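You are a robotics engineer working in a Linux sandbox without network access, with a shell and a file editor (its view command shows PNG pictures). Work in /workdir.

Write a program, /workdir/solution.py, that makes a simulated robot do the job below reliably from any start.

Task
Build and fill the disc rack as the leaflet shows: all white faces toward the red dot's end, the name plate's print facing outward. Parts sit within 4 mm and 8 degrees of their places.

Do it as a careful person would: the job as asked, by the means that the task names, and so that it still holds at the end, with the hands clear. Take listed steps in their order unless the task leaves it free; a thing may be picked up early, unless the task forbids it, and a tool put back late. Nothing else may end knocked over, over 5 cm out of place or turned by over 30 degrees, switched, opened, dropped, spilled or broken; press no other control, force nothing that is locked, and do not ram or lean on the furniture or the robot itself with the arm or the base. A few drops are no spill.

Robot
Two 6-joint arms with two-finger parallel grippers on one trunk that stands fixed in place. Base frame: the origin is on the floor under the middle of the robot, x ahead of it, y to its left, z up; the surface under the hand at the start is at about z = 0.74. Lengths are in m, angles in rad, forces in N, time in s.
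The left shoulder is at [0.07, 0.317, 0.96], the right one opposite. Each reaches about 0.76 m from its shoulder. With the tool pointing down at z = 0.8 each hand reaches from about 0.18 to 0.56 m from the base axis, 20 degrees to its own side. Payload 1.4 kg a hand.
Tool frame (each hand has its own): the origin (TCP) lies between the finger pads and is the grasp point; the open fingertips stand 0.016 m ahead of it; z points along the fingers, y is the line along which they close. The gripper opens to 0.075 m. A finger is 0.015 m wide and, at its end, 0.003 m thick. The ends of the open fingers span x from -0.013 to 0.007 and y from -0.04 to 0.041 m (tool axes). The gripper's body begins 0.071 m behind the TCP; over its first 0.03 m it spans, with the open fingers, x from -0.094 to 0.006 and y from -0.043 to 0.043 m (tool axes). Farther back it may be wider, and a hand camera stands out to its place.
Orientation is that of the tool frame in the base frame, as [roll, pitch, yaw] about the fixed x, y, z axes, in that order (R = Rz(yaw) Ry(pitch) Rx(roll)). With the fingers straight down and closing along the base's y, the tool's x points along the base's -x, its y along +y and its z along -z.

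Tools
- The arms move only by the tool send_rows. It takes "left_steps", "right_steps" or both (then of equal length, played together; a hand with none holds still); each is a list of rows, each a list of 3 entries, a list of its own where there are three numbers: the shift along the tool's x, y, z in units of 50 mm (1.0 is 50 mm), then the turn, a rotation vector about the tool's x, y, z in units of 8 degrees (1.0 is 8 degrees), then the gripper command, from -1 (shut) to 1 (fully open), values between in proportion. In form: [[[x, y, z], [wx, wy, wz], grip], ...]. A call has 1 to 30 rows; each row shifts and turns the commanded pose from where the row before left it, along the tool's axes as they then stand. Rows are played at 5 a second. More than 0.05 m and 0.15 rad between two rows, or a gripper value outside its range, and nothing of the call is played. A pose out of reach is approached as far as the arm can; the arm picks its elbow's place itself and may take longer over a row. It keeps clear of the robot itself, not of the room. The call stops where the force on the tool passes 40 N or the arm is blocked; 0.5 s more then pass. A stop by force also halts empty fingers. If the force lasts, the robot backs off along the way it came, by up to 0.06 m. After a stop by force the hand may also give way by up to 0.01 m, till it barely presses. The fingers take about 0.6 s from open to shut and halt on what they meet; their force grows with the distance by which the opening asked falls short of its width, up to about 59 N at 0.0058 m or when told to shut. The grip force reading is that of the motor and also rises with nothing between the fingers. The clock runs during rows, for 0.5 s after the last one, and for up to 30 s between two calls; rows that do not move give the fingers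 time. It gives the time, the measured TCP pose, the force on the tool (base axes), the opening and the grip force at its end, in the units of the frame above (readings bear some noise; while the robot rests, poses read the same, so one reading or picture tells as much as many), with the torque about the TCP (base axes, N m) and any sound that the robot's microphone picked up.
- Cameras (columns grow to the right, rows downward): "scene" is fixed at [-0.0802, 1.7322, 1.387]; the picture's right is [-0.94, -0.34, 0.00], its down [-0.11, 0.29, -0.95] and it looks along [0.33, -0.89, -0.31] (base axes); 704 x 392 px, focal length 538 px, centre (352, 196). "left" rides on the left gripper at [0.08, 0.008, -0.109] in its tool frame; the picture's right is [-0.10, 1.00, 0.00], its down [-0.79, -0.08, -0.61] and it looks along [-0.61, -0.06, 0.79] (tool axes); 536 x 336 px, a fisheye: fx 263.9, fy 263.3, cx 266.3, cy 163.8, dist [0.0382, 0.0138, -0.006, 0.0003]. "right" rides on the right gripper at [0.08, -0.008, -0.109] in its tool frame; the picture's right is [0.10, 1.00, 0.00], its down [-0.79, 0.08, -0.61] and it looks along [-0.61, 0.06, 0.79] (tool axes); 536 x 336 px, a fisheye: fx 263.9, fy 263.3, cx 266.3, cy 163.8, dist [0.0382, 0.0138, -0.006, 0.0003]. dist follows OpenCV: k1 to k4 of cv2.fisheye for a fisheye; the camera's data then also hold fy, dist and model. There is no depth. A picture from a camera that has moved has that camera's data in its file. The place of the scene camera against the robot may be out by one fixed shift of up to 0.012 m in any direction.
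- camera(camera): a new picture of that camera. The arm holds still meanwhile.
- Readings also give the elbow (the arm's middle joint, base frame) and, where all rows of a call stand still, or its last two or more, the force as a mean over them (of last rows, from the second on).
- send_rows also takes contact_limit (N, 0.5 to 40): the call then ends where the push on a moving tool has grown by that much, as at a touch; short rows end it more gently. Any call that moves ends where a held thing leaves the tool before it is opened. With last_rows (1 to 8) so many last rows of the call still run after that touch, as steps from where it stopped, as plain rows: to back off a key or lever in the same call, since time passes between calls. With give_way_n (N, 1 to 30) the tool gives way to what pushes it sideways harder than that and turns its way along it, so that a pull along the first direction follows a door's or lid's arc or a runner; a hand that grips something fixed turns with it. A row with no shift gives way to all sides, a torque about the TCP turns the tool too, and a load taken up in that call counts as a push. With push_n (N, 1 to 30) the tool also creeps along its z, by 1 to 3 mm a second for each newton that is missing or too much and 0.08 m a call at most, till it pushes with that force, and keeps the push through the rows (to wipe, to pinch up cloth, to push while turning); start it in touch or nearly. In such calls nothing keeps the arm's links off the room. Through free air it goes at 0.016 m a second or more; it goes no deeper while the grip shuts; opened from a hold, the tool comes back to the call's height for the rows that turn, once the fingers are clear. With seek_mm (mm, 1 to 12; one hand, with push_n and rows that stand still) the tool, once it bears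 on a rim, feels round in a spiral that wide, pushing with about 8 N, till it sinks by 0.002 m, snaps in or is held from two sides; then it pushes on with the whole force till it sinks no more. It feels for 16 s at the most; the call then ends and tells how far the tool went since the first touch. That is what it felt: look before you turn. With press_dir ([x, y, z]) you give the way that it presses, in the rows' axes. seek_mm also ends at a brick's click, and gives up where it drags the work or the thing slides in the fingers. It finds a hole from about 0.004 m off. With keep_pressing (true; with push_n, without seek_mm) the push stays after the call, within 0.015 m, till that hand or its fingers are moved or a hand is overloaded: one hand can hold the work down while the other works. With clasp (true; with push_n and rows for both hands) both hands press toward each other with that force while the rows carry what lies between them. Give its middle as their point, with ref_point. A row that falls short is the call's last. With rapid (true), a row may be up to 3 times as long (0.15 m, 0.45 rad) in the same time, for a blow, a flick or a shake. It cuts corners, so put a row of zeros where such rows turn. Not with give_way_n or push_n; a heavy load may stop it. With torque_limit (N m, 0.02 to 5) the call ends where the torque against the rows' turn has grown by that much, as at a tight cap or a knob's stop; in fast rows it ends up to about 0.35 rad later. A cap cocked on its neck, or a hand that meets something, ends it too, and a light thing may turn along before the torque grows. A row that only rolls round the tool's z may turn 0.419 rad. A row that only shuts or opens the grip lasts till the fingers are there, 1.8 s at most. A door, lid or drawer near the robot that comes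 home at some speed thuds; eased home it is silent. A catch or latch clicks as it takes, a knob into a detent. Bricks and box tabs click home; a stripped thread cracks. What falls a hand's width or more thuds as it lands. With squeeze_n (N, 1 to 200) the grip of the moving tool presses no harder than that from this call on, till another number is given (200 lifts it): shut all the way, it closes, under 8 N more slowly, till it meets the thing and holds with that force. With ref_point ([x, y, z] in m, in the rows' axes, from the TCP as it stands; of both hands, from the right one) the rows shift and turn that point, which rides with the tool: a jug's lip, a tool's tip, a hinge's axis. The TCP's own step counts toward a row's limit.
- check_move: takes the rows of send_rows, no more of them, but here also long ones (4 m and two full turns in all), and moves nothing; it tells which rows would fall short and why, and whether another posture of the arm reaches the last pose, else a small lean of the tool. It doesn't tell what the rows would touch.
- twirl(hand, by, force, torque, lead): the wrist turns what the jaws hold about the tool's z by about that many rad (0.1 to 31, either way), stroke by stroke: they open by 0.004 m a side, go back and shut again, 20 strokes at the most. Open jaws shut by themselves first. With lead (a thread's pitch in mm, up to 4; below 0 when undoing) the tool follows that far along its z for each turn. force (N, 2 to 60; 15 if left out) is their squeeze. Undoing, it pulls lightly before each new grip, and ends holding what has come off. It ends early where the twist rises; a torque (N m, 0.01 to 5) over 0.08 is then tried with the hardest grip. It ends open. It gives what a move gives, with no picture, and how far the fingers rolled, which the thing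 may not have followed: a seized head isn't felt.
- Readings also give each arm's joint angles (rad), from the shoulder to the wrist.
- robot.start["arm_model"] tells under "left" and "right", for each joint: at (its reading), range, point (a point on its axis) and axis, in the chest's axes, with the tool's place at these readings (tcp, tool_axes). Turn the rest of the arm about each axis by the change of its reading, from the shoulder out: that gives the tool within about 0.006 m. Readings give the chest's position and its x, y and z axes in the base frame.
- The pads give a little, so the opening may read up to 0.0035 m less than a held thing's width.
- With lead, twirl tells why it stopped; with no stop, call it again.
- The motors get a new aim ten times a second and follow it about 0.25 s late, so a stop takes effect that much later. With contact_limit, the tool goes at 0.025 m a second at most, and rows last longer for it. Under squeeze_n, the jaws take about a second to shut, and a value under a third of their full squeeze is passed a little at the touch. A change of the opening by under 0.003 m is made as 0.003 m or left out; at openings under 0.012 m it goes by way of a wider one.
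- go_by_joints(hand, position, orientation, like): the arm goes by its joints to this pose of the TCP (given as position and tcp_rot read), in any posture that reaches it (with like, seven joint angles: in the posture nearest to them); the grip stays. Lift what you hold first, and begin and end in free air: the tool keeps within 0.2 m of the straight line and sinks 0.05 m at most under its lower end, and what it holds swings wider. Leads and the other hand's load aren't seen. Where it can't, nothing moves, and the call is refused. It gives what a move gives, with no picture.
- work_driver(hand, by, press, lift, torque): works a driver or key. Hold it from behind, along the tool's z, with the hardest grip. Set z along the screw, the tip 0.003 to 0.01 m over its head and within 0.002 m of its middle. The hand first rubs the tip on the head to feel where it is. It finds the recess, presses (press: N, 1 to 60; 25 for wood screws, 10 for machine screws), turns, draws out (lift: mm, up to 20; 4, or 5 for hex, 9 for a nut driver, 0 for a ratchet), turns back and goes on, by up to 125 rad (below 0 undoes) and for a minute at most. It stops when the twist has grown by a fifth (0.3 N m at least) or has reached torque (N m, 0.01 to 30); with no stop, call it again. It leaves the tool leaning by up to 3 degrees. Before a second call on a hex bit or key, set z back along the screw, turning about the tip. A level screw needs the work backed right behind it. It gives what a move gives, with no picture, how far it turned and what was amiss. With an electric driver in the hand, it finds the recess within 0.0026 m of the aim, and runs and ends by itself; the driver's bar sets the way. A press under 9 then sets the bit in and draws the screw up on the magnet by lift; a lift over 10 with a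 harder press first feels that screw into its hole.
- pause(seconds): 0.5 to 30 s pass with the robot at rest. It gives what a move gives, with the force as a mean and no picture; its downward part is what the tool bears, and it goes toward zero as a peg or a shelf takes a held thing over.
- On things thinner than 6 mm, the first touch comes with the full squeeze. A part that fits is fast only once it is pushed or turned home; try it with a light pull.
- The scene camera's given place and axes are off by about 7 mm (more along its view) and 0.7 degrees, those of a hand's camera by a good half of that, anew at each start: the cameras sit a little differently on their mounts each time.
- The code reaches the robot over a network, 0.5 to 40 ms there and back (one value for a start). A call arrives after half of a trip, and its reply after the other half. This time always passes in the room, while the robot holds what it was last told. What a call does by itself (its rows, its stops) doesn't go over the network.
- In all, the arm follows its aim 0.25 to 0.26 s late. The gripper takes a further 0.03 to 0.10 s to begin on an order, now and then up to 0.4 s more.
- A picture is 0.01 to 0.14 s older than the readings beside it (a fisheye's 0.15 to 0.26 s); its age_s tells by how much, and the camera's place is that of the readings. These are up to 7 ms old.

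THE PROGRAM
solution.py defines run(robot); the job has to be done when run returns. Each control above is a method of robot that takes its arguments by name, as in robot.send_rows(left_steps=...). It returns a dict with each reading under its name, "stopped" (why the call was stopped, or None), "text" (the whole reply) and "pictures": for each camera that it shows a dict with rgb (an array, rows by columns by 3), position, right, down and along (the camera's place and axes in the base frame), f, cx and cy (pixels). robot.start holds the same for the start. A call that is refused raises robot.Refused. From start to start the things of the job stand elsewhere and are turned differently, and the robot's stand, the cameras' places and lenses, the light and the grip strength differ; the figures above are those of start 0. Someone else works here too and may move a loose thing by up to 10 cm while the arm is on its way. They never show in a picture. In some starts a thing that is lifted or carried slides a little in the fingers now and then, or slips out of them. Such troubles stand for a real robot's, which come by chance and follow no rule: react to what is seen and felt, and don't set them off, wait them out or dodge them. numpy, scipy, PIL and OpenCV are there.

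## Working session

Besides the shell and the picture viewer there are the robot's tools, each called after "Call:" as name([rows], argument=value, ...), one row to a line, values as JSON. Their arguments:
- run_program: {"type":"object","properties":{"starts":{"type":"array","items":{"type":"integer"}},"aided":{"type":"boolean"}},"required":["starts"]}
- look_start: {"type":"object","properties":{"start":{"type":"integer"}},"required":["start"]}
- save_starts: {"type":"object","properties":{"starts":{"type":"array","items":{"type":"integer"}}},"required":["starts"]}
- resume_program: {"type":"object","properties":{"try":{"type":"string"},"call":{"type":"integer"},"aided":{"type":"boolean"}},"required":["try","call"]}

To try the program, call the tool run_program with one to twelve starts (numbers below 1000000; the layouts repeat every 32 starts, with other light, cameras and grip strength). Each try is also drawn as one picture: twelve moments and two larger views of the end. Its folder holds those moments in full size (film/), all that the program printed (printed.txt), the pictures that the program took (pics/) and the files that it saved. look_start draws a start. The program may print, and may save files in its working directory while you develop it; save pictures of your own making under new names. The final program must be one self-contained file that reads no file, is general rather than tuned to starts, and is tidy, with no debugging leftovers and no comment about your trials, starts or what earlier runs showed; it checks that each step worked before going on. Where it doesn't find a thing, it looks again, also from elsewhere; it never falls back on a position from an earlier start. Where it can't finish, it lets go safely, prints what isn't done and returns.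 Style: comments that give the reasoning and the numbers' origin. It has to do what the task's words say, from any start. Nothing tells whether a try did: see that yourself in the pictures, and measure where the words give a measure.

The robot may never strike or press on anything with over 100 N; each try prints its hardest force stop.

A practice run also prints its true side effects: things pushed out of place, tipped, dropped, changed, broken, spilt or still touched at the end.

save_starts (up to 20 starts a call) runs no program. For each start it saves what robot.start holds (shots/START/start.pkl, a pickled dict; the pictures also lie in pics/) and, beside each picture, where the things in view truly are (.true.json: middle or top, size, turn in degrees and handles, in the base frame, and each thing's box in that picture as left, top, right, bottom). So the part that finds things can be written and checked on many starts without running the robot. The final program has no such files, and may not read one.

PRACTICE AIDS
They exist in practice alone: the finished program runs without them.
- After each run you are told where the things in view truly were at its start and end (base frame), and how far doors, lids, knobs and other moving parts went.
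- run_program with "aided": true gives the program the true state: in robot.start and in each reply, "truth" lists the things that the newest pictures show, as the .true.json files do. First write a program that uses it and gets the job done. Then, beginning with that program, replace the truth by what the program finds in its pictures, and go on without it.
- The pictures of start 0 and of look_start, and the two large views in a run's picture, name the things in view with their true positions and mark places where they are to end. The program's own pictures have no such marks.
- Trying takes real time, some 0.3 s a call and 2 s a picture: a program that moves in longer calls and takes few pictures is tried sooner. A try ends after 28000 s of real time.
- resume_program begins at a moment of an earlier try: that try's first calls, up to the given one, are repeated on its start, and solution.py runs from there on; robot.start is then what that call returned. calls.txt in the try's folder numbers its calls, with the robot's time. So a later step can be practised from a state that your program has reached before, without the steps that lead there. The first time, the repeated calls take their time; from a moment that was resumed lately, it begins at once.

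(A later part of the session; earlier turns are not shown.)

View /workdir/v/m.png

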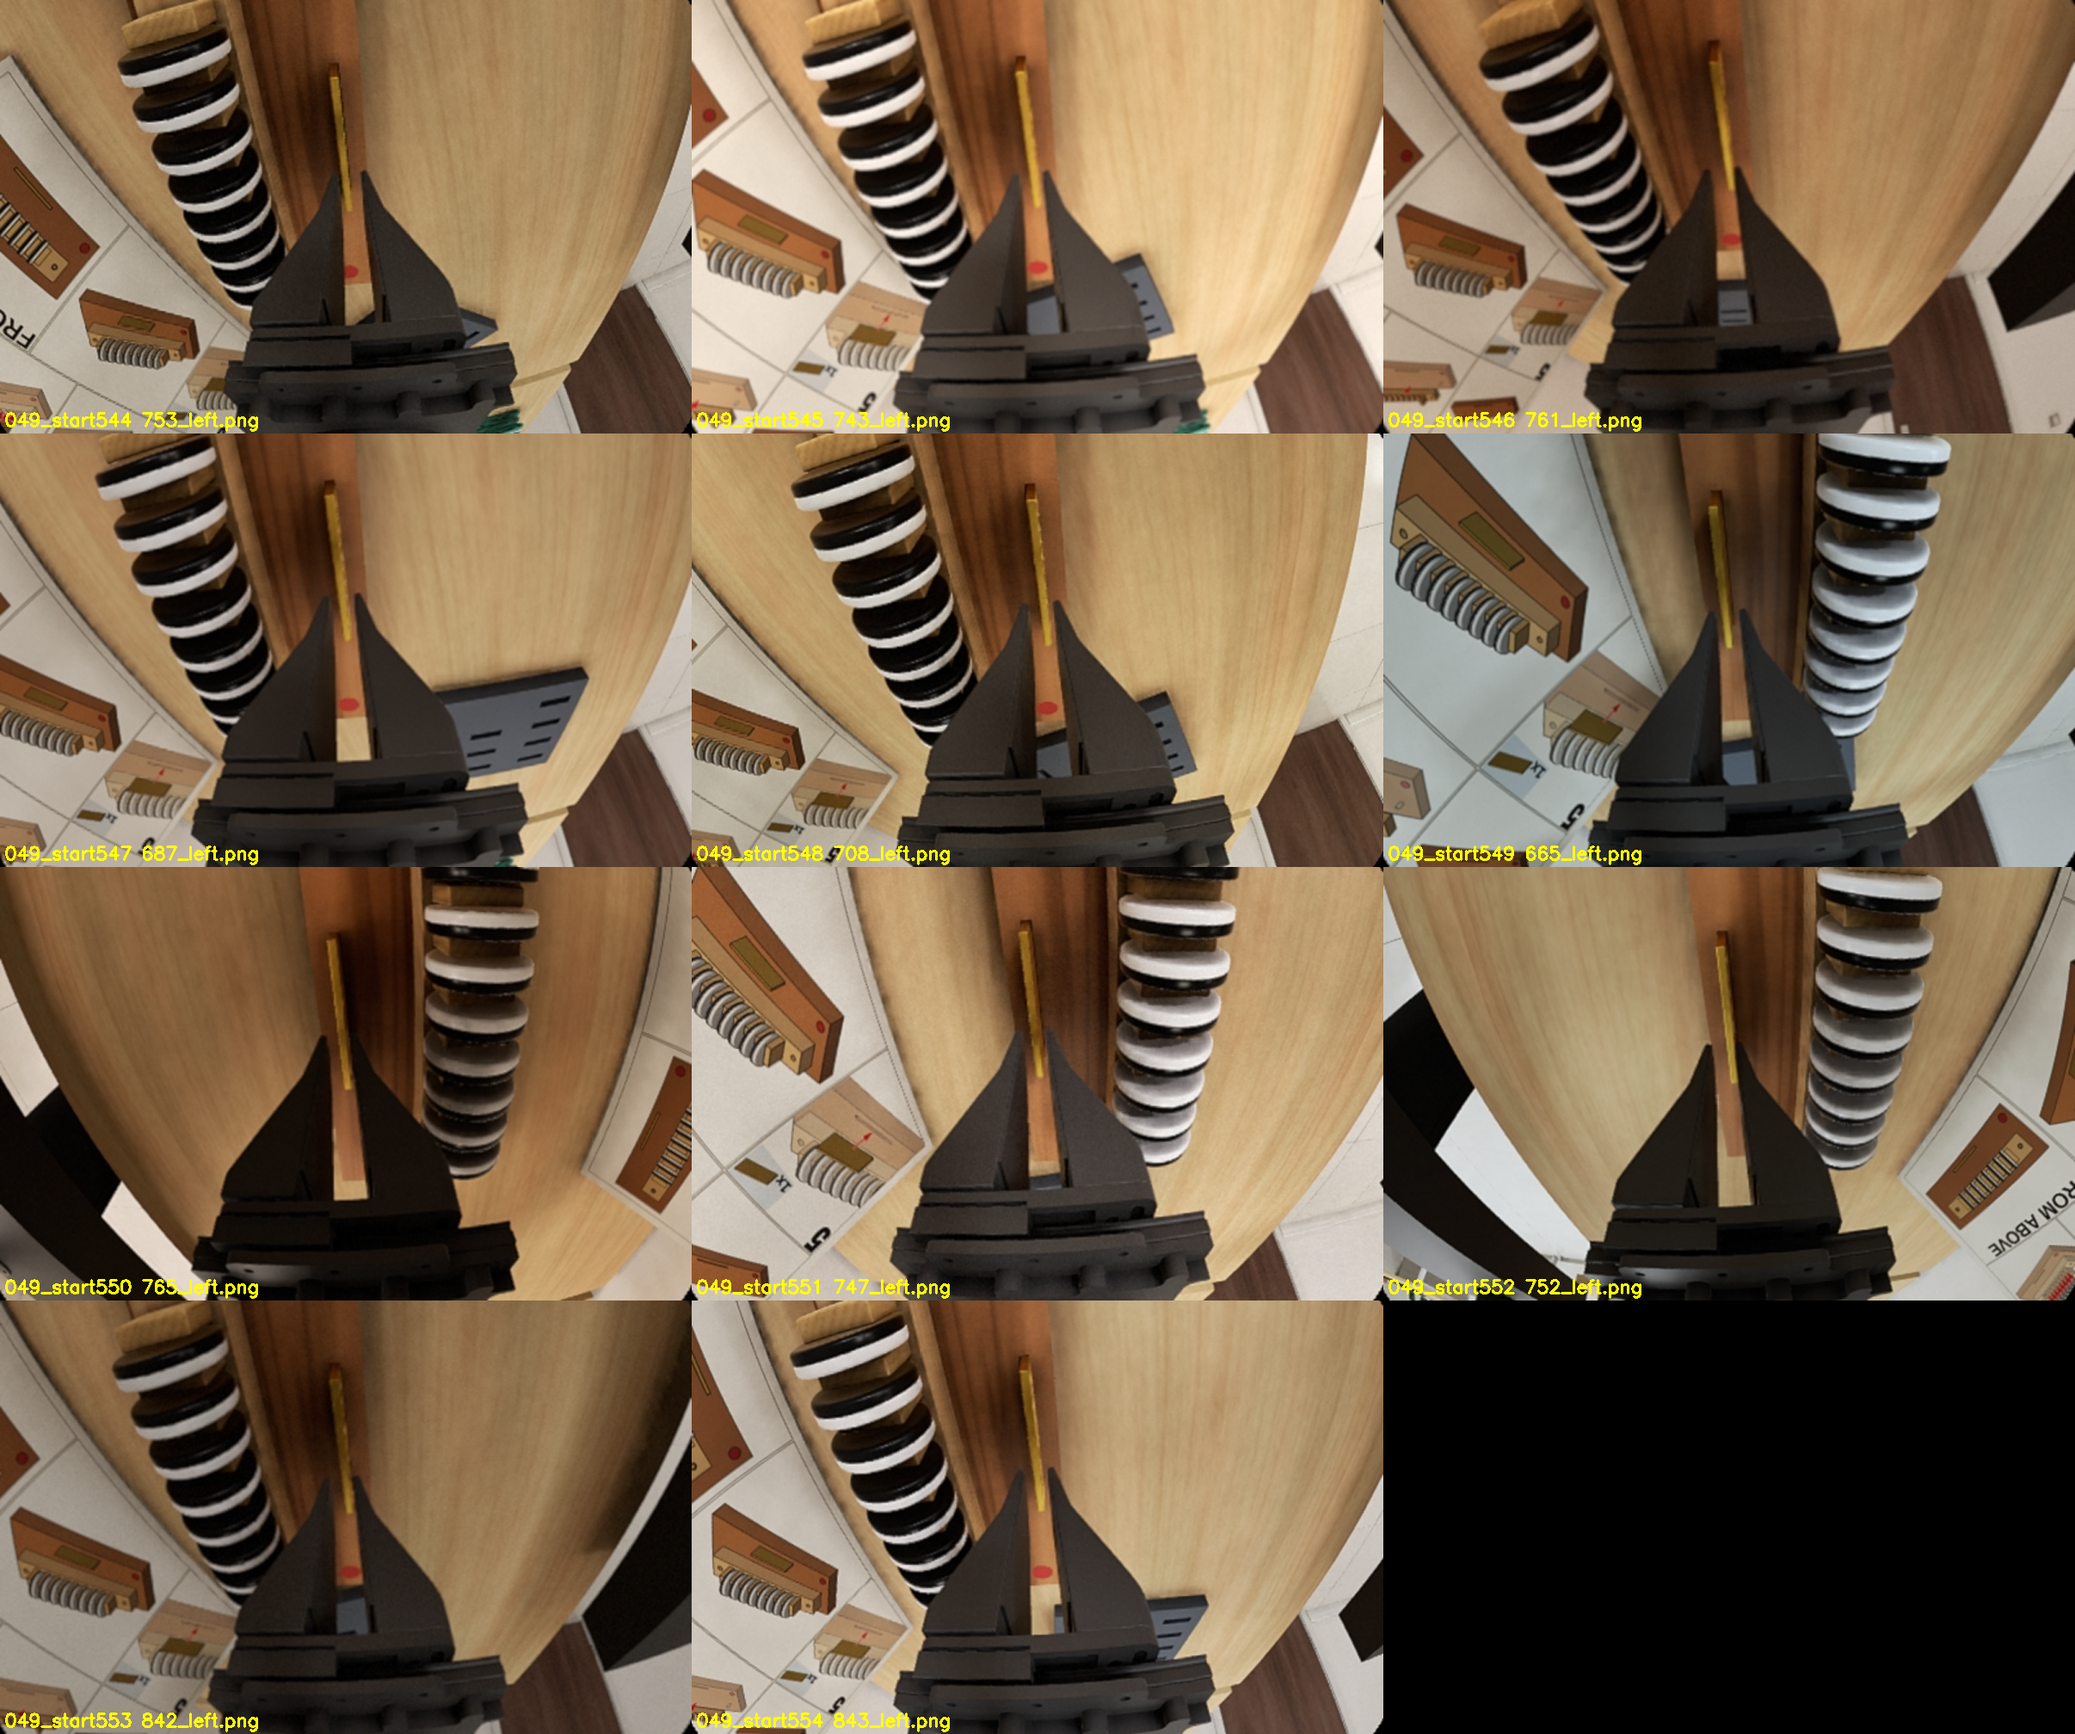

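View /workdir/runs/049_start553/film.png

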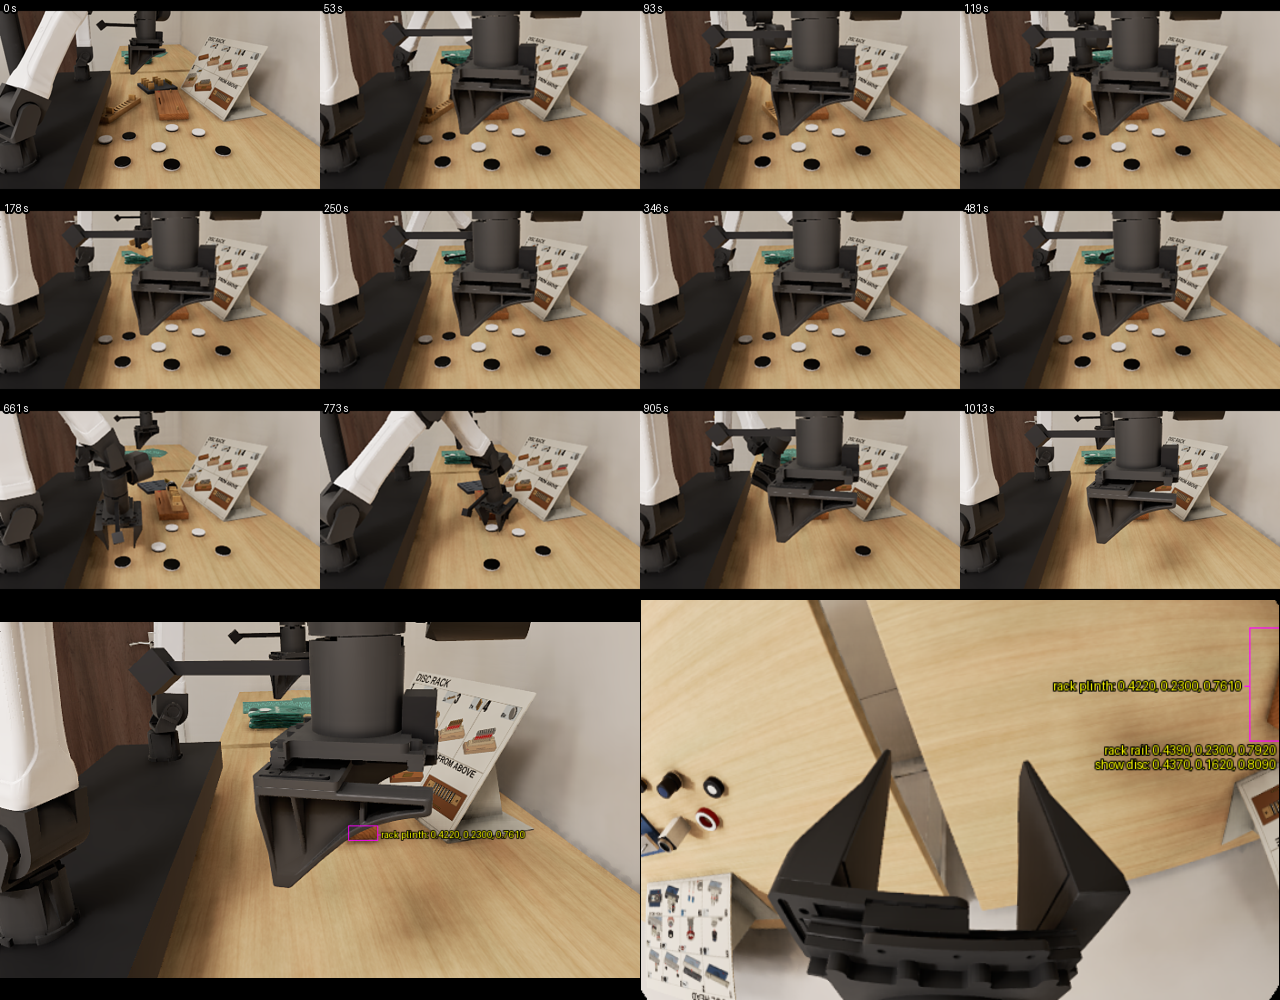

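```bash
cd /workdir && grep -n -i -E "left the|slip|thud|stopped|blocked" runs/049_start553/calls.txt | cut -c1-260 | head -30; head -5 runs/049_start553/calls.txt | cut -c1-250; ls runs/049_start553
```

```text
1 4.3 s send_rows
2 6.2 s send_rows
3 7.2 s send_rows
4 7.2 s camera
5 14.7 s send_rows
calls.txt
film
film.png
pics
printed.txt
solution.py
```

```bash
cd /workdir/dev && ls ../runs/049_start553/pics/*.png | head -90 | xargs -n1 basename | tr '\n' ' '; cat pm.py; sed -n 1,140p ../runs/049_start553/calls.txt | awk '{printf "%s:%s:%s ", $1,$2,substr($4,1,4)}'
```

```text
000_left.png 000_right.png 000_scene.png 005_left.png 010_right.png 014_right.png 019_left.png 023_left.png 025_left.png 027_left.png 035_left.png 040_right.png 043_right.png 048_left.png 060_left.png 063_left.png 066_left.png 075_left.png 079_left.png 082_left.png 087_left.png 091_left.png 093_left.png 096_left.png 104_left.png 108_left.png 111_left.png 113_left.png 115_left.png 122_left.png 127_right.png 130_right.png 135_left.png 138_left.png 142_left.png 145_left.png 147_left.png 149_left.png 151_left.png 156_left.png 159_left.png 161_left.png 163_left.png 170_left.png 172_left.png 175_left.png 177_left.png 180_left.png 182_left.png 186_left.png 189_left.png 191_left.png 194_left.png 200_left.png 202_left.png 204_left.png 206_left.png 211_left.png 213_left.png 215_left.png 218_left.png 220_left.png 224_left.png 227_left.png 229_left.png 231_left.png 233_left.png 237_left.png 240_left.png 243_left.png 245_left.png 251_left.png 254_left.png 256_left.png 258_left.png 263_left.png 265_left.png 267_left.png 270_left.png 272_left.png 276_left.png 278_left.png 281_left.png 284_left.png 286_left.png 288_left.png 290_left.png 294_left.png 296_left.png 300_left.png import sys,glob,cv2
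from dbg import mont
d=glob.glob(f'/workdir/runs/{sys.argv[1]}*')[0]; s=float(sys.argv[2]); n=int(sys.argv[3])
ims=[]
for k in sys.argv[4:]:
    p=glob.glob(f'{d}/pics/{int(k):03d}_*.png')[0]
    im=cv2.resize(cv2.imread(p),None,fx=s,fy=s,interpolation=cv2.INTER_CUBIC); cv2.putText(im,p.split('/')[-1],(5,im.shape[0]-8),0,.6,(0,255,255),2); ims.append(im)
mont(ims,n)
1:4.3:send 2:6.2:send 3:7.2:send 4:7.2:came 5:14.7:send 6:17.5:send 7:18.4:send 8:18.5:came 9:23.6:send 10:24.5:send 11:24.5:came 12:29.6:send 13:31.9:send 14:32.9:send 15:32.9:came 16:48.3:send 17:49.2:send 18:49.3:came 19:50.7:send 20:50.8:came 21:52.5:send 22:52.5:came 23:53.4:send 24:54.7:send 25:56.1:send 26:58.5:send 27:59.4:send 28:59.5:came 29:62.2:send 30:65.4:send 31:66.4:send 32:66.4:came 33:69.1:send 34:70.0:send 35:70.1:came 36:74.0:send 37:76.3:send 38:77.3:send 39:77.3:came 40:79.3:send 41:82.5:send 42:83.6:send 43:85.0:send 44:86.1:send 45:87.3:send 46:93.3:send 47:94.3:send 48:94.3:came 49:96.0:send 50:96.9:send 51:97.0:came 52:98.5:send 53:98.5:came 54:99.7:send 55:101.0:send 56:102.9:send 57:104.1:send 58:108.7:send 59:109.6:send 60:109.7:came 61:118.8:send 62:119.8:send 63:119.8:came 64:121.7:send 65:122.6:send 66:122.7:came 67:124.5:send 68:129.2:send 69:130.2:send 70:130.2:came 71:137.3:send 72:138.2:send 73:138.3:came 74:139.7:send 75:139.8:came 76:141.4:send 77:142.4:send 78:142.4:came 79:143.7:send 80:145.0:send 81:146.4:send 82:147.6:send 83:150.3:send 84:151.3:send 85:151.3:came 86:158.4:send 87:159.4:send 88:159.4:came 89:160.9:send 90:161.8:send 91:161.9:came 92:162.9:send 93:163.0:came 94:164.4:send 95:164.4:came 96:165.7:send 97:167.0:send 98:168.4:send 99:173.8:send 100:174.8:send 101:174.8:came 102:177.9:send 103:181.1:send 104:182.1:send 105:182.1:came 106:185.0:send 107:185.9:send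 108:185.9:came 109:189.9:send 110:192.3:send 111:193.2:send 112:193.2:came 113:196.7:send 114:197.6:send 115:197.7:came 116:199.0:send 117:199.9:send 118:200.0:came 119:201.1:send 120:202.1:send 121:202.1:came 122:203.4:send 123:203.4:came 124:205.9:send 125:206.0:came 126:207.3:send 127:207.3:came 128:209.0:send 129:210.2:send 130:210.9:send 131:210.9:came 132:215.7:send 133:216.7:send 134:216.7:came 135:218.6:send 136:218.6:came 137:220.4:send 138:220.4:came 139:221.9:send 140:223.2:send 
```

```bash
cd /workdir && cat src/60_job.py
```

```text
# ---------------------------------------------------------------------------------------------
# The job
# ---------------------------------------------------------------------------------------------

# Spots whose pictures together cover the bench that the arms reach, the middle first. A second
# round, 13 cm to the right, shows what the hand hid in the first.
LOOKOUTS = np.array([(x, y - aside) for aside in (0, 0.13) for x, y in [
    (0.42, 0.3), (0.42, -0.12), (0.24, -0.08), (0.24, 0.22), (0.62, -0.08), (0.42, 0.55),
    (0.4, -0.38), (0.62, 0.22), (0.42, 0.06), (0.22, -0.35), (0.62, -0.35), (0.22, 0.46),
    (0.62, 0.5)]])


def in_fingers(held, slide_mm):
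    """The doubt about a part in the fingers. The pads fix it across them; between them it can
    slide, mostly down and out of the hand, and turn."""
    closing, out = np.eye(3)[abs(held[1:3, :3]).argmax(1)]
    return doubt(np.where(closing, 0.2, np.where(out, slide_mm, 0.5)),
                 np.where(closing, 1.5 * slide_mm, 0.4))


class Entry:
    """The way of a held part into a seat of this depth, in the frame of the seat's parent.
    The joints are soft, so a part that lands on the rim presses with a few newtons only. It
    sticks there, and the next picture shows that it has not sunk.

    Each stage has the depth (mm) that proves it, and its stations: the height over the mouth (mm),
    the shift toward the end wall (mm) and the share of the tilt."""
    STRAIGHT = [(3.5, [(height, 0, 0) for height in (2, 1, 0, -1.5, -3, -5, -7, -9.5)])]
    # A slab has half a millimetre of play all round, which the arm achieves in one direction at
    # best. So it dips one corner in, slides it to the end wall, and rights itself against that.
    CORNER_FIRST = [(2.6, [(1, -3, 1), (-0.5, -3, 1), (-2, -3, 1), (-4.3, -3, 1)]),
                    (3.5, [(-4.3, 0, 1), (-4.3, 3, 1), (-4.3, 5, 1), (-4.5, 5, 0.8), (-5, 5, 0.6),
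                           (-6, 5, 0.4), (-7, 4, 0.2), (-8, 2, 0), (-8, 0, 0)])]

    def __init__(self, arm, parent, seat, depth):
        self.arm, self.parent, self.seat, self.depth = arm, parent, seat, depth
        self.part = arm.load()
        tool = seat @ inverse(self.part.state)
        self.across = abs(tool[:3, 1]).round()
        along = np.cross(Z, self.across)
        self.along = along * np.sign(along @ tool[:3, 0])  # the camera has to see the low corner
        self.corner, self.tilt, self.stages = seat[:3, 3], 0.0, self.STRAIGHT
        if isinstance(self.part.shape, Slab):
            _, width, height = self.part.shape.size
            self.corner = self.corner + self.along * width / 2 - Z * height / 2
            self.tilt, self.stages = 6.5 * MM / width, self.CORNER_FIRST
        # From the corner's place at the mouth: where it is aimed, and where it has got to.
        self.lead = self.got = np.zeros(3)

    def station(self, height_mm, wallward_mm, tilted):
        way = Z * (self.depth + height_mm * MM) + self.along * wallward_mm * MM + self.lead
        return (shift(*self.corner + way) @ turn(np.cross(Z, self.along) * self.tilt * tilted)
                @ shift(*-self.corner) @ self.seat)

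    def above(self, height):
        return shift(z=height) @ self.station(*self.stages[0][1][0])

    def lower(self, places, stride=0.035):
        """Move the part through these places, and give how deep it is then seen to be."""
        arm, part, parent = self.arm, self.part, self.parent
        tools = [parent.world() @ place @ inverse(part.state) for place in places]
        arm.move(*tools, stride=stride, rest=1)
        arm.belief.loosen(arm.slots[6:12], 2.4 * JOINT_PLAY)  # a touch bends the arm
        view = arm.view()
        view.fit(parent.root().family(), tries=3)
        view.fit([part], need=0.1)
        offset = inverse(parent.world()) @ part.world() @ inverse(self.seat)
        self.got = apply(offset, self.corner) - self.corner - Z * self.depth
        NOTE({4: "A", 8: "A", 9: "B", 1: "C" if stride < .01 else "R"}[len(places)], part.name, np.array([self.got @ self.across, -self.got @ self.along, self.got[2]]) / MM, turn_of(inverse(self.seat) @ inverse(parent.world()) @ part.world()) / DEG, arm.force)
        return -self.got[2]

    def attempt(self):
        """Go through the stages and on down to the seat. Gives whether the part is in."""
        for number, (proof_mm, rows) in enumerate(self.stages):
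            sunk = self.lower([self.station(*row) for row in rows])
            if sunk < proof_mm * MM and number == 0 and abs(self.got @ self.across) < 0.5 * MM:
                sunk = self.lower([self.station(*rows[-1])])  # well aimed: the arm may only lag
            if sunk < proof_mm * MM:
                return False
        # A part that is 10 mm in falls home when let go; pulled out, it could lift the rail.
        home = self.depth - 2.5 * MM
        return any(self.lower([self.seat], stride=0.004) > enough
                   for enough in (home, home, min(home, 10 * MM)))

    def adjust(self, misses):
        """In case the sight is off, stray farther after each miss, on a spiral that steps by the
        golden angle. A slab that sits askew in the fingers, which hardly shows edge-on, catches
        with its high corner; so its tilt grows. Other parts are aimed a little against the miss."""
        self.tilt *= 1.035
        stray = np.cos(2.4 * misses) * self.across + np.sin(2.4 * misses) * self.along
        self.lead = 0.06 * MM * misses * stray
        if self.stages is self.STRAIGHT:
            for axis, most in ((self.across, 1.5 * MM), (self.along, 5 * MM)):
                self.lead -= 0.3 * np.clip(self.got @ axis, -most, most) * axis


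class Job:
    def __init__(self, robot):
        self.belief = belief = Belief()
        self.arms = self.left, self.right = Arm(robot, belief, "left"), Arm(robot, belief, "right")
        Body(belief, "shelf", Shelf()).put(None, shift())
        self.plinth = Body(belief, "plinth", Plinth())
        self.holder = Body(belief, "holder", Holder())
        self.leaflet = Body(belief, "leaflet", Leaflet())
        self.full_rack = Body(belief, "full rack", FullRack())
        self.rail, self.plate = make_rail(belief), make_plate(belief)
        self.dividers = [make_divider(belief, k + 1) for k in range(7)]
        self.discs = [make_disc(belief, k + 1) for k in range(8)]
        self.to_do = [self.rail, *self.dividers, *self.discs, self.plate]
        self.things = [self.plinth, self.holder, self.rail, self.leaflet, *self.to_do[1:]]
        for part, home in zip(self.dividers + [self.plate], DIVIDER_HOMES + [PLATE_HOME]):
            home = shift(*np.array(home) * MM) @ turn(-Z * np.pi / 2 * (part is self.plate))
            part.sockets.append((self.holder, home))
            part.put(self.holder, home, doubt((0.4, 0.4, 0.1), 1))
        self.builder = None  # the arm that has the dividers on its side
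        for arm in self.arms:
            arm.view(robot.start["pictures"][arm.name]).fit([arm.hand])

    # -- finding things

    def nearer_arm(self, spot):
        return min(self.arms, key=lambda arm: length(spot - arm.base[:2]))

    def park(self, arm):
        goal = hand_at(arm.base + (0.24, 0.1 * arm.side, 0), 20 * DEG * arm.side)
        if apart(arm.world(), goal) > 0.03:
            arm.travel(goal)

    def make_room(self, arm):
        self.park(self.right if arm is self.left else self.left)

    def overlook(self, spot, pitches=PITCHES):
        """Take stock from a picture of this spot of the bench, from 0.32 m up. The spot lies 18
        degrees off the fingers' direction, in the part of the picture that the hand leaves free."""
        arm = self.nearer_arm(spot)
        way = spot - arm.base[:2]
        tools = []
        for pitch in pitches:
            tool = hand_at(0 * Z, bearing(way), pitch)
            eye = np.r_[spot - unit(way) * 0.32 * np.tan(pitch + 18 * DEG), TABLE + 0.32]
            tools.append(shift(*eye - (tool @ arm.camera.state)[:3, 3]) @ tool)
        self.make_room(arm)
        steepest = max(tools, key=lambda tool: min(arm.slack(tool), 0.03))
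        arm.travel(steepest, opening=None if arm.load() else 0.015)
        arm.move(rest=1)
        view = arm.view()
        if not arm.load():
            view.fit([arm.hand])
        self.take_stock(view)
        return view

    def take_stock(self, view):
        """Check the known things against the picture, and look for the others, large ones first.
        A false match would mislead about the arm. So the things are first fitted all together, and
        the leaflet, whose print is full of straight edges, is left where it was found."""
        loose = [thing for thing in self.things if thing.loose() and thing is not self.leaflet]
        if loose:
            view.fit([member for thing in loose for member in thing.family()], reach=45)
        for thing in self.things:
            if thing in loose:
                thing.may_have_slid(1, 0.3)
                seen = view.fit(thing.family(), need=thing.shape.recall, tries=3)
                if not seen and view.overlooks(thing):
                    thing.lose()
                    NOTE("GONE", thing.name)
            if thing.state is None and thing not in self.discs:
                sockets = [socket for socket in thing.sockets if socket[0].known()]
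                places = view.sightings(thing.shape)
                if thing is self.rail and thing.fallen:
                    places += [place @ stance for place in view.sightings(TippedRail)
                               for stance in TippedRail.stances]
                view.recognise(thing, places, sockets)
        lost = [disc for disc in self.discs if disc.state is None]
        if self.rail.known():
            lost = [disc for disc in lost if not view.recognise(disc, [], disc.sockets)]
        for place in view.sightings(Disc) if lost else []:
            if lost and view.recognise(lost[0], [place]):
                lost.pop(0)
        view.chart()
        NOTE("stock", len(lost), "discs lost")

    def search(self, wanted, looks=None):
        """Look over the bench till these things are known, first where they were last seen."""
        spots = list(LOOKOUTS)
        for body in wanted:
            if not body.known() and body.root().last_seen is not None:
                last = body.root().last_seen[:2, 3]
                spots = [last] + sorted(LOOKOUTS, key=lambda spot: length(spot - last))
        for spot in spots[:looks]:
            if not all(body.known() for body in wanted):
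                self.overlook(spot)

    def find(self, *wanted):
        self.search(wanted)
        missing = [body.name for body in wanted if not body.known()]
        if missing:
            raise Setback("no picture shows the " + ", ".join(missing))

    def start_afresh(self):
        """One false match can spoil much of what is believed, so measure all of it anew."""
        for arm in self.arms:
            self.park(arm)
            arm.forget_errors()
        for thing in self.things:
            if thing.loose():
                thing.lose()
        self.search(self.things)

    def sight(self, arm, body):
        """Take a picture, and from it the place of this thing. If the picture fits badly, the
        thing may have been nudged; if that doesn't explain it, the thing counts as lost."""
        view, root = arm.view(), body.root()
        if root.parent:
            seen = view.fit([root], need=0.45)  # the other hand hides much of it
        else:
            # Parts rock a little in their sockets, so a filled rack fits less well than one thing.
            before, need = self.belief.save(), 0.45 if len(root.family()) > 8 else root.shape.recall
            root.may_have_slid(0.7, 0.2)
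            seen, at_rest = view.fit(root.family(), need, tries=3), self.belief.save()
            if seen < 0.8:
                self.belief.restore(before)
                root.may_have_slid(8, 3)
                if view.fit(root.family(), need=max(0.62, seen + 0.1)):
                    NOTE("SHIFTED", root.name)
                    return view
                self.belief.restore(at_rest)
            if not seen:
                root.lose()
        if not seen:
            raise Setback(f"the {root.name} is not where it was")
        return view

    def check_grip(self, view, part):
        """Find the part in the fingers. It has slid only if that fits clearly better."""
        before = self.belief.save()
        part.put(part.parent, part.gripped, in_fingers(part.gripped, 0.5))
        firm, as_gripped = view.fit([part], need=0.1), self.belief.save()
        self.belief.restore(before)
        part.put(part.parent, part.gripped, in_fingers(part.gripped, 3))
        if firm < 0.72 and view.fit([part], need=max(0.6, firm + 0.18)):
            NOTE("SLID", part.name, inverse(part.gripped) @ part.state)
            part.gripped = part.state
        else:
            self.belief.restore(as_gripped)

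    # -- handling

    def aim(self, arm, body, place, within):
        """Bring the tool, or the part that it holds, to a place in the body's frame, by sight."""
        def goal():
            return body.world() @ place @ inverse(arm.load().state if arm.load() else shift())

        for _ in range(4):
            if length((goal() - arm.world())[:3, 3]) > 0.08:
                arm.travel(goal())
            arm.settle(goal(), 0.8 * within)
            view = self.sight(arm, body)
            if arm.load():
                self.check_grip(view, arm.load())
            NOTE("aim", body.name, inverse(arm.world()) @ goal())
            miss = apart(arm.world(), goal())
            if miss < within:
                return
        if miss > 3 * within:
            raise Setback(f"the hand stays {miss / MM:.0f} mm off its aim at the {body.name}")

    def close_on(self, arm, part, guise, grip):
        """Shut the fingers on the part; guise is the frame in it to which the grip refers.
        The pads give, so the opening may read up to 3.5 mm under the part's width."""
        arm.move(opening=0, rest=2)
        felt = arm.opening
        if not max(grip.width - 4 * MM, grip.width / 3) < felt < grip.width + 2 * MM:
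            arm.move(opening=grip.opening, rest=2)
            if felt < grip.width / 3 and part.parent not in self.arms:
                part.lose()
            raise Setback(f"the fingers shut to {felt / MM:.0f} mm at the {part.name}")
        # The pads square the part up; what the hand missed in their plane stays.
        miss = inverse(arm.world()) @ part.world() @ guise @ grip.tool
        miss = shift(miss[0, 3], 0, miss[2, 3]) @ turn(Y * turn_of(miss))
        part.grip, part.gripped = grip, miss @ inverse(grip.tool)
        part.put(arm, part.gripped, in_fingers(part.gripped, 0.5))

    def take(self, part, pick):
        """Come down on the part in stages, grip it and lift it. The last 3 mm go in one step,
        since fingertips that touch the bench can't be corrected sideways. Beside something tall
< truncated lines 286-294 >
...e takes 8 of them.
            _, down, ahead = (inverse(over(height) @ arm.camera.state) @ pick.frame)[:3, 3]
            return (arm.slack(over(height)) < 0, max(np.arctan2(-down, ahead), 28 * DEG),
                    0.05 * height - min(room(height), ROOMY))

        arm, grip = pick.arm, pick.grip
        if part.parent is arm:
            return
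        guise, up = inverse(part.world()) @ pick.frame, part.world()[2, :3]
        self.make_room(arm)
        first = min(np.arange(0.05, 0.14, 0.02), key=drawbacks)
        arm.travel(over(first), grip.opening)
        play, beside = max(1 * MM, (grip.opening - grip.width) / 4), max(2 * MM, room(0.05))
        for height, within in ((first, 15 * MM), (18 * MM, play), (3 * MM, 1.5 * MM)):
            self.aim(arm, part, shift(*up * height) @ guise @ grip.tool, min(within, beside))
        arm.move(part.world() @ guise @ grip.tool)
        self.close_on(arm, part, guise, grip)
        arm.rise(0.04)

    def hand_over(self, part, pick, put, held_out):
        """One hand holds the part out in this pose, and the other takes it by its faces."""
        giver, taker, tool = pick.arm, put.arm, put.grip.tool
        self.make_room(giver)
        giver.travel(held_out @ pick.grip.tool)
        giver.move()
        self.check_grip(giver.view(), part)
        NOTE("given", part.state @ pick.grip.tool)
        # The arms' errors add up, so the taker keeps wide of the giver till it has seen the part.
        outside = shift(*0.035 * pick.grip.tool[:3, 2]) @ tool @ shift(z=-0.045)
        taker.travel(part.world() @ outside, put.grip.opening)
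        self.aim(taker, part, outside, 15 * MM)
        self.aim(taker, part, tool @ shift(z=-0.028), 4 * MM)
        self.aim(taker, part, tool, 1.5 * MM)
        self.close_on(taker, part, shift(), put.grip)
        giver.move(opening=pick.grip.opening, rest=1)
        away = shift(*0.04 * taker.world()[:3, 2])
        giver.move(away @ giver.world() @ shift(z=-0.04), stride=0.02)

    def insert(self, arm, parent, seat, depth):
        """Put the held part into its seat; if it catches, lift it and aim anew. The arm's scatter
        is as wide as the play, so half of all attempts miss. After 16 misses the grip is in doubt,
        and the part is set down for a new one (but no disc: it would roll)."""
        entry = Entry(arm, parent, seat, depth)
        self.make_room(arm)
        arm.travel(parent.world() @ entry.above(33 * MM) @ inverse(entry.part.state))
        self.aim(arm, parent, entry.above(33 * MM), 6 * MM)
        for misses in range(16):
            self.aim(arm, parent, entry.above(2 * MM), 1.3 * MM)
            unbent = self.belief.save()
            if entry.attempt():
                return
            self.belief.restore(unbent)
            arm.rise(16 * MM - entry.got[2])
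            entry.adjust(misses)
        if entry.part not in self.discs:
            self.set_down(arm)
        raise Setback(f"the {entry.part.name} does not go in")

    def let_go(self, arm, parent, place, deviations):
        """Open no wider than the neighbours in the rack allow, and slide the pads up and off."""
        part = arm.load()
        part.put(parent, place, deviations)
        arm.move(opening=min(arm.opening + 6.5 * MM, part.grip.opening), rest=1)
        closing = arm.world()[:3, 1]
        arm.rise(0.035, up=unit(Z - closing * closing[2]))

    def set_down(self, arm, suits=lambda place: True):
        """Put the held part on a free place of the bench that suits."""
        part = arm.load()
        place = next(filter(suits, free_places(part, arm, part.grip)), None)
        if place is None:
            for spot in LOOKOUTS[:4]:
                self.overlook(spot)
            raise Setback(f"no free place is known for the {part.name}")
        goal = place @ part.grip.cant @ inverse(part.state)
        self.make_room(arm)
        arm.travel(shift(z=0.04) @ goal)
        arm.settle(shift(z=0.015) @ goal, 3 * MM)
        arm.move(shift(z=-1 * MM) @ goal, stride=0.005)
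        self.let_go(arm, None, shift(*(arm.world() - goal)[:2, 3]) @ place, doubt(2, 1))

    def rake(self, part):
        """Push a part that no grip reaches toward the open bench, with a stroke of 5 cm. One that
        stands in the holder is pushed toward its middle, and takes it along by some 3 cm."""
        here = part.world()
        around = apply(here, part.shape.points) - here[:3, 3]
        ways = [unit((part.parent.world() - here)[:3, 3] * (X + Y))] if part.parent else spokes(24)

        def loss(stroke):
            way = [shift(*stroke * share) @ here for share in (0.3, 0.6, 1)]
            rooms = [min(room_on_way(part, frames), 0.02) for frames in (way, way[-1:])]
            return length(way[-1][:2, 3] - EASY_SPOT) - 3 * sum(rooms)

        def rear_rim(ahead):
            """The slanting fingers have to start the farther back, the taller the part is."""
            start = here[:3, 3] + ahead * (around @ (ahead - Z / 2)).min()
            return shift(*start) @ turn(Z * bearing(ahead)) @ turn(Y * np.pi / 2)

        # The gain of a whole stroke outweighs any awkward posture.
        frames = [(60 * loss(0.05 * ahead), rear_rim(ahead))
                  for ahead in ways if loss(0.05 * ahead) < loss(0 * ahead)]
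        picks = holds(part, product(self.arms, rakes()), frames, spread=True)
        if not picks:
            part.root().lose()
            raise Setback(f"the {part.name} is out of reach")
        arm, tool = picks[0].arm, picks[0].frame @ picks[0].grip.tool
        self.make_room(arm)
        arm.travel(shift(z=0.04) @ tool, opening=0)
        for height, within in ((40 * MM, 15 * MM), (15 * MM, 3 * MM)):
            self.aim(arm, part, inverse(here) @ shift(z=height) @ tool, within)
        tool = part.world() @ inverse(here) @ tool
        arm.move(tool, shift(*0.05 * picks[0].frame[:3, 2]) @ tool, stride=0.005)
        NOTE("dragged", picks[0].frame[:3, 2], tool[:3, 2], arm.joints / DEG, picks[0].grip.cost, arm.force)
        arm.rise(0.04)
        part.root().lose()

    def tow(self, arm):
        """With the seated rail still in hand, slide the rack nearer if it stands far out. Where a
        joint reverses, its friction lifts the hand by up to 5 mm, so it is aimed 8 mm too low."""
        way = towing(self.plinth, arm)
        if len(way) > 1:
            NOTE("PULL", (inverse(self.plinth.world()) @ way[-1])[:2, 3])
            tool = inverse(self.plinth.world()) @ arm.world()
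            pressing = [shift(z=-8 * MM) @ frame @ tool for frame in way]
            arm.move(*pressing, way[-1] @ tool, stride=0.007)
            arm.settle(way[-1] @ tool, 2 * MM)
            self.plinth.state = way[-1]
            self.plinth.may_have_slid(3, 2)
            self.sight(arm, self.plinth)
            NOTE("TOWED", inverse(self.plinth.world() @ tool) @ arm.world(), arm.force)
            if apart(arm.world(), self.plinth.world() @ tool) > 5 * MM:
                raise Setback("the rail has come off its pegs")

    def back_off(self):
        """After a setback, draw the empty hands back and lift the loaded ones."""
        for arm in sorted(self.arms, key=lambda arm: bool(arm.load())):
            if arm.clearance([arm.world()], arm.opening, load=arm.load())[0] < 0.02:
                if arm.load():
                    arm.rise(0.04)
                else:
                    arm.move(arm.world() @ shift(z=-0.04), stride=0.015)

    # -- the leaflet's steps

    def picks(self, part, place=None):
        """The ways to take the part from where it is, or from this place."""
        if place is None and part.parent in self.arms:
            return [SimpleNamespace(arm=part.parent, grip=part.grip, cost=0)]
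        place = part.world() if place is None else place
        frames = [(cost, place @ symmetry @ turn(Y * lean * DEG)) for symmetry in part.symmetries
                  for lean, cost in part.leans.items() if not lean or place[2, 2] > 0.9]
        return holds(part, product(self.arms, part.grips), frames, spread=True)

    def relay(self, part, suits):
        """Bring the part to a place on the bench that suits. True once it is there."""
        self.find(part)
        picks = self.picks(part)
        if picks:
            NOTE("RELAY", part.name, picks[0].arm.name, picks[0].cost)
            self.take(part, picks[0])
            self.set_down(picks[0].arm, suits)
        elif part is not self.rail and part.parent in (None, self.holder):
            NOTE("DRAG", part.name, part.world()[:2, 3])
            self.rake(part)
        else:
            part.root().lose()
            raise Setback(f"the {part.name} is out of reach")
        return bool(picks)

    def clear_site(self):
        """Move the discs that lie where the rack is to be towed, or that it would shut in."""
        def pick_costs():
            return np.array([min([9] + [pick.cost for pick in self.picks(disc)]) for disc in discs])

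        self.find(self.plinth, self.holder)
        self.builder = self.nearer_arm(self.holder.world()[:2, 3])
        discs = [disc for disc in self.discs if disc.known()]
        way = towing(self.plinth, self.builder, [self.rail, *discs])
        self.full_rack.put(None, way[-1])
        later = pick_costs()
        self.full_rack.lose()
        in_the_way = [disc for disc, harder in zip(discs, later - pick_costs())
                      if harder > 0.4 or swept(way, disc.world())]
        for disc in in_the_way:
            self.persist(self.relay, disc, lambda place: not swept(way, place))

    def read_plate(self):
        """Look at the name plate aslant, to see on which side the print is."""
        self.find(self.plate)
        view = self.overlook(self.plate.world()[:2, 3], PITCHES[PITCHES > 12 * DEG])
        NOTE("INK", *(view.ink(self.plate) if self.plate.known() else ()))
        if self.plate.known() and not view.confirms(self.plate):
            self.plate.state = self.plate.state @ turn(Z * np.pi)
        return self.plate.known()

    def advance(self, alike, parent, seat, depth):
        """Put one of these parts into the seat and give it, or bring one to a place from which that
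        can be done. Near ones go first, as they are in the way to the far ones. One that has
        fallen goes last, when the others no longer hem it in."""
        def seated(part):
            return part.parent is parent and length((part.state - seat)[:3, 3]) < 3 * MM

        def rank(part):
            return (not seated(part), part.parent not in (*self.arms, parent), not part.known(),
                    part.fallen, length(part.world()[:2, 3]) if part.loose() else 0)

        self.search(alike, looks=2)
        part = min(alike, key=rank)
        self.find(parent, part)
        if seated(part):
            return part
        ways = product(self.arms, [grip for grip in part.grips if abs(grip.tool[0, 1]) > 0.9])
        frames = [(0, parent.world() @ seat @ symmetry) for symmetry in part.symmetries]
        puts = holds(part, ways, frames, spread=False, headroom=depth + 0.03)
        if not puts:
            raise Setback(f"the place of the {part.name} is out of reach")
        # Rather set the part down and grip it anew than put it in with an awkward hand.
        puts = [put for put in puts if put.cost < puts[0].cost + (1.5 if part.parent else 0.7)]
        plan = best_plan(part, self.picks(part), puts)
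        if not plan:
            self.relay(part, lambda place: best_plan(
                part, [pick for pick in self.picks(part, place) if pick.cost < 1], puts))
            return None
        pick, put, held_out = plan
        NOTE("PLAN", part.name, pick.arm.name, pick.cost, put.arm.name, put.cost, part.grips.index(pick.grip), part.grips.index(put.grip))
        arm, guise = put.arm, inverse(parent.world()) @ put.frame
        self.take(part, pick)
        if arm is not pick.arm:
            self.hand_over(part, pick, put, held_out)
        self.insert(arm, parent, guise, depth)
        if part is self.rail and arm is self.builder:
            self.tow(arm)
        self.let_go(arm, parent, seat, doubt(0.4, 0.2 if part is self.rail else 0.7))
        arm.move()
        view = self.sight(arm, parent)
        NOTE("SEATED", part.name, view.support([part]), view.confirms(part))
        if view.support([part]) < Slab.recall or not view.confirms(part):
            part.lose()
            raise Setback(f"the {part.name} does not show in its place")
        return part

    def persist(self, step, *arguments):
        """Repeat a step till it is done. It begins each time from what is known by then."""
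        setback, setbacks = None, 0
        for _ in range(16):
            try:
                if setback:
                    print(f"Trying again, as {setback}.")
                    self.back_off()
                    if setbacks % 6 == 0:
                        self.start_afresh()
                outcome = step(*arguments)
                if outcome:
                    return outcome
                setback = None
            except Setback as new:
                NOTE("SETBACK", str(new))
                setback, setbacks = new, setbacks + 1
                for arm in self.arms:
                    arm.failures.append(arm.world())
        raise setback or Setback("moving the parts about leads nowhere")

    def install(self, parts, parent, seats, depth):
        for part in parts:
            part.sockets += [(parent, seat) for seat in seats]
        for seat in seats:
            alike = [part for part in parts if part in self.to_do]
            self.to_do.remove(self.persist(self.advance, alike, parent, seat, depth))
            for arm in self.arms:
                arm.failures.clear()

    def build(self):
        try:
            self.search(self.things)
            self.clear_site()
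        except Setback as setback:
            print(f"Going on, though {setback}.")  # each step looks again for what it needs
            self.persist(self.clear_hands)
        self.install([self.rail], self.plinth, [RAIL_SEAT], depth=14 * MM)
        self.install(self.dividers, self.rail, DIVIDER_SEATS, depth=18 * MM)
        self.install(self.discs, self.rail, DISC_SEATS, depth=29 * MM)
        self.persist(self.read_plate)
        self.install([self.plate], self.plinth, [PLATE_SEAT], depth=9 * MM)

    def clear_hands(self):
        """Put down what is still held, and bring both hands up and away."""
        self.back_off()
        for arm in self.arms:
            if arm.load():
                self.set_down(arm)
        for arm in self.arms:
            self.park(arm)
        return True


def run(robot):
    job = Job(robot)
    for work in (job.build, lambda: job.persist(job.clear_hands)):
        try:
            work()
        except Setback as setback:
            print(f"Giving up, as {setback}.")
    if job.to_do:
        print("Not put in: " + ", ".join(part.name for part in job.to_do) + ".")
```

```bash
cd /workdir/dev && python3 pm.py 049_start553 1 4 27 35 48 60 63 66 75 79 82 87 93 96 104 108 113 115 122 135 138 142
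```

```text
(no output)
```

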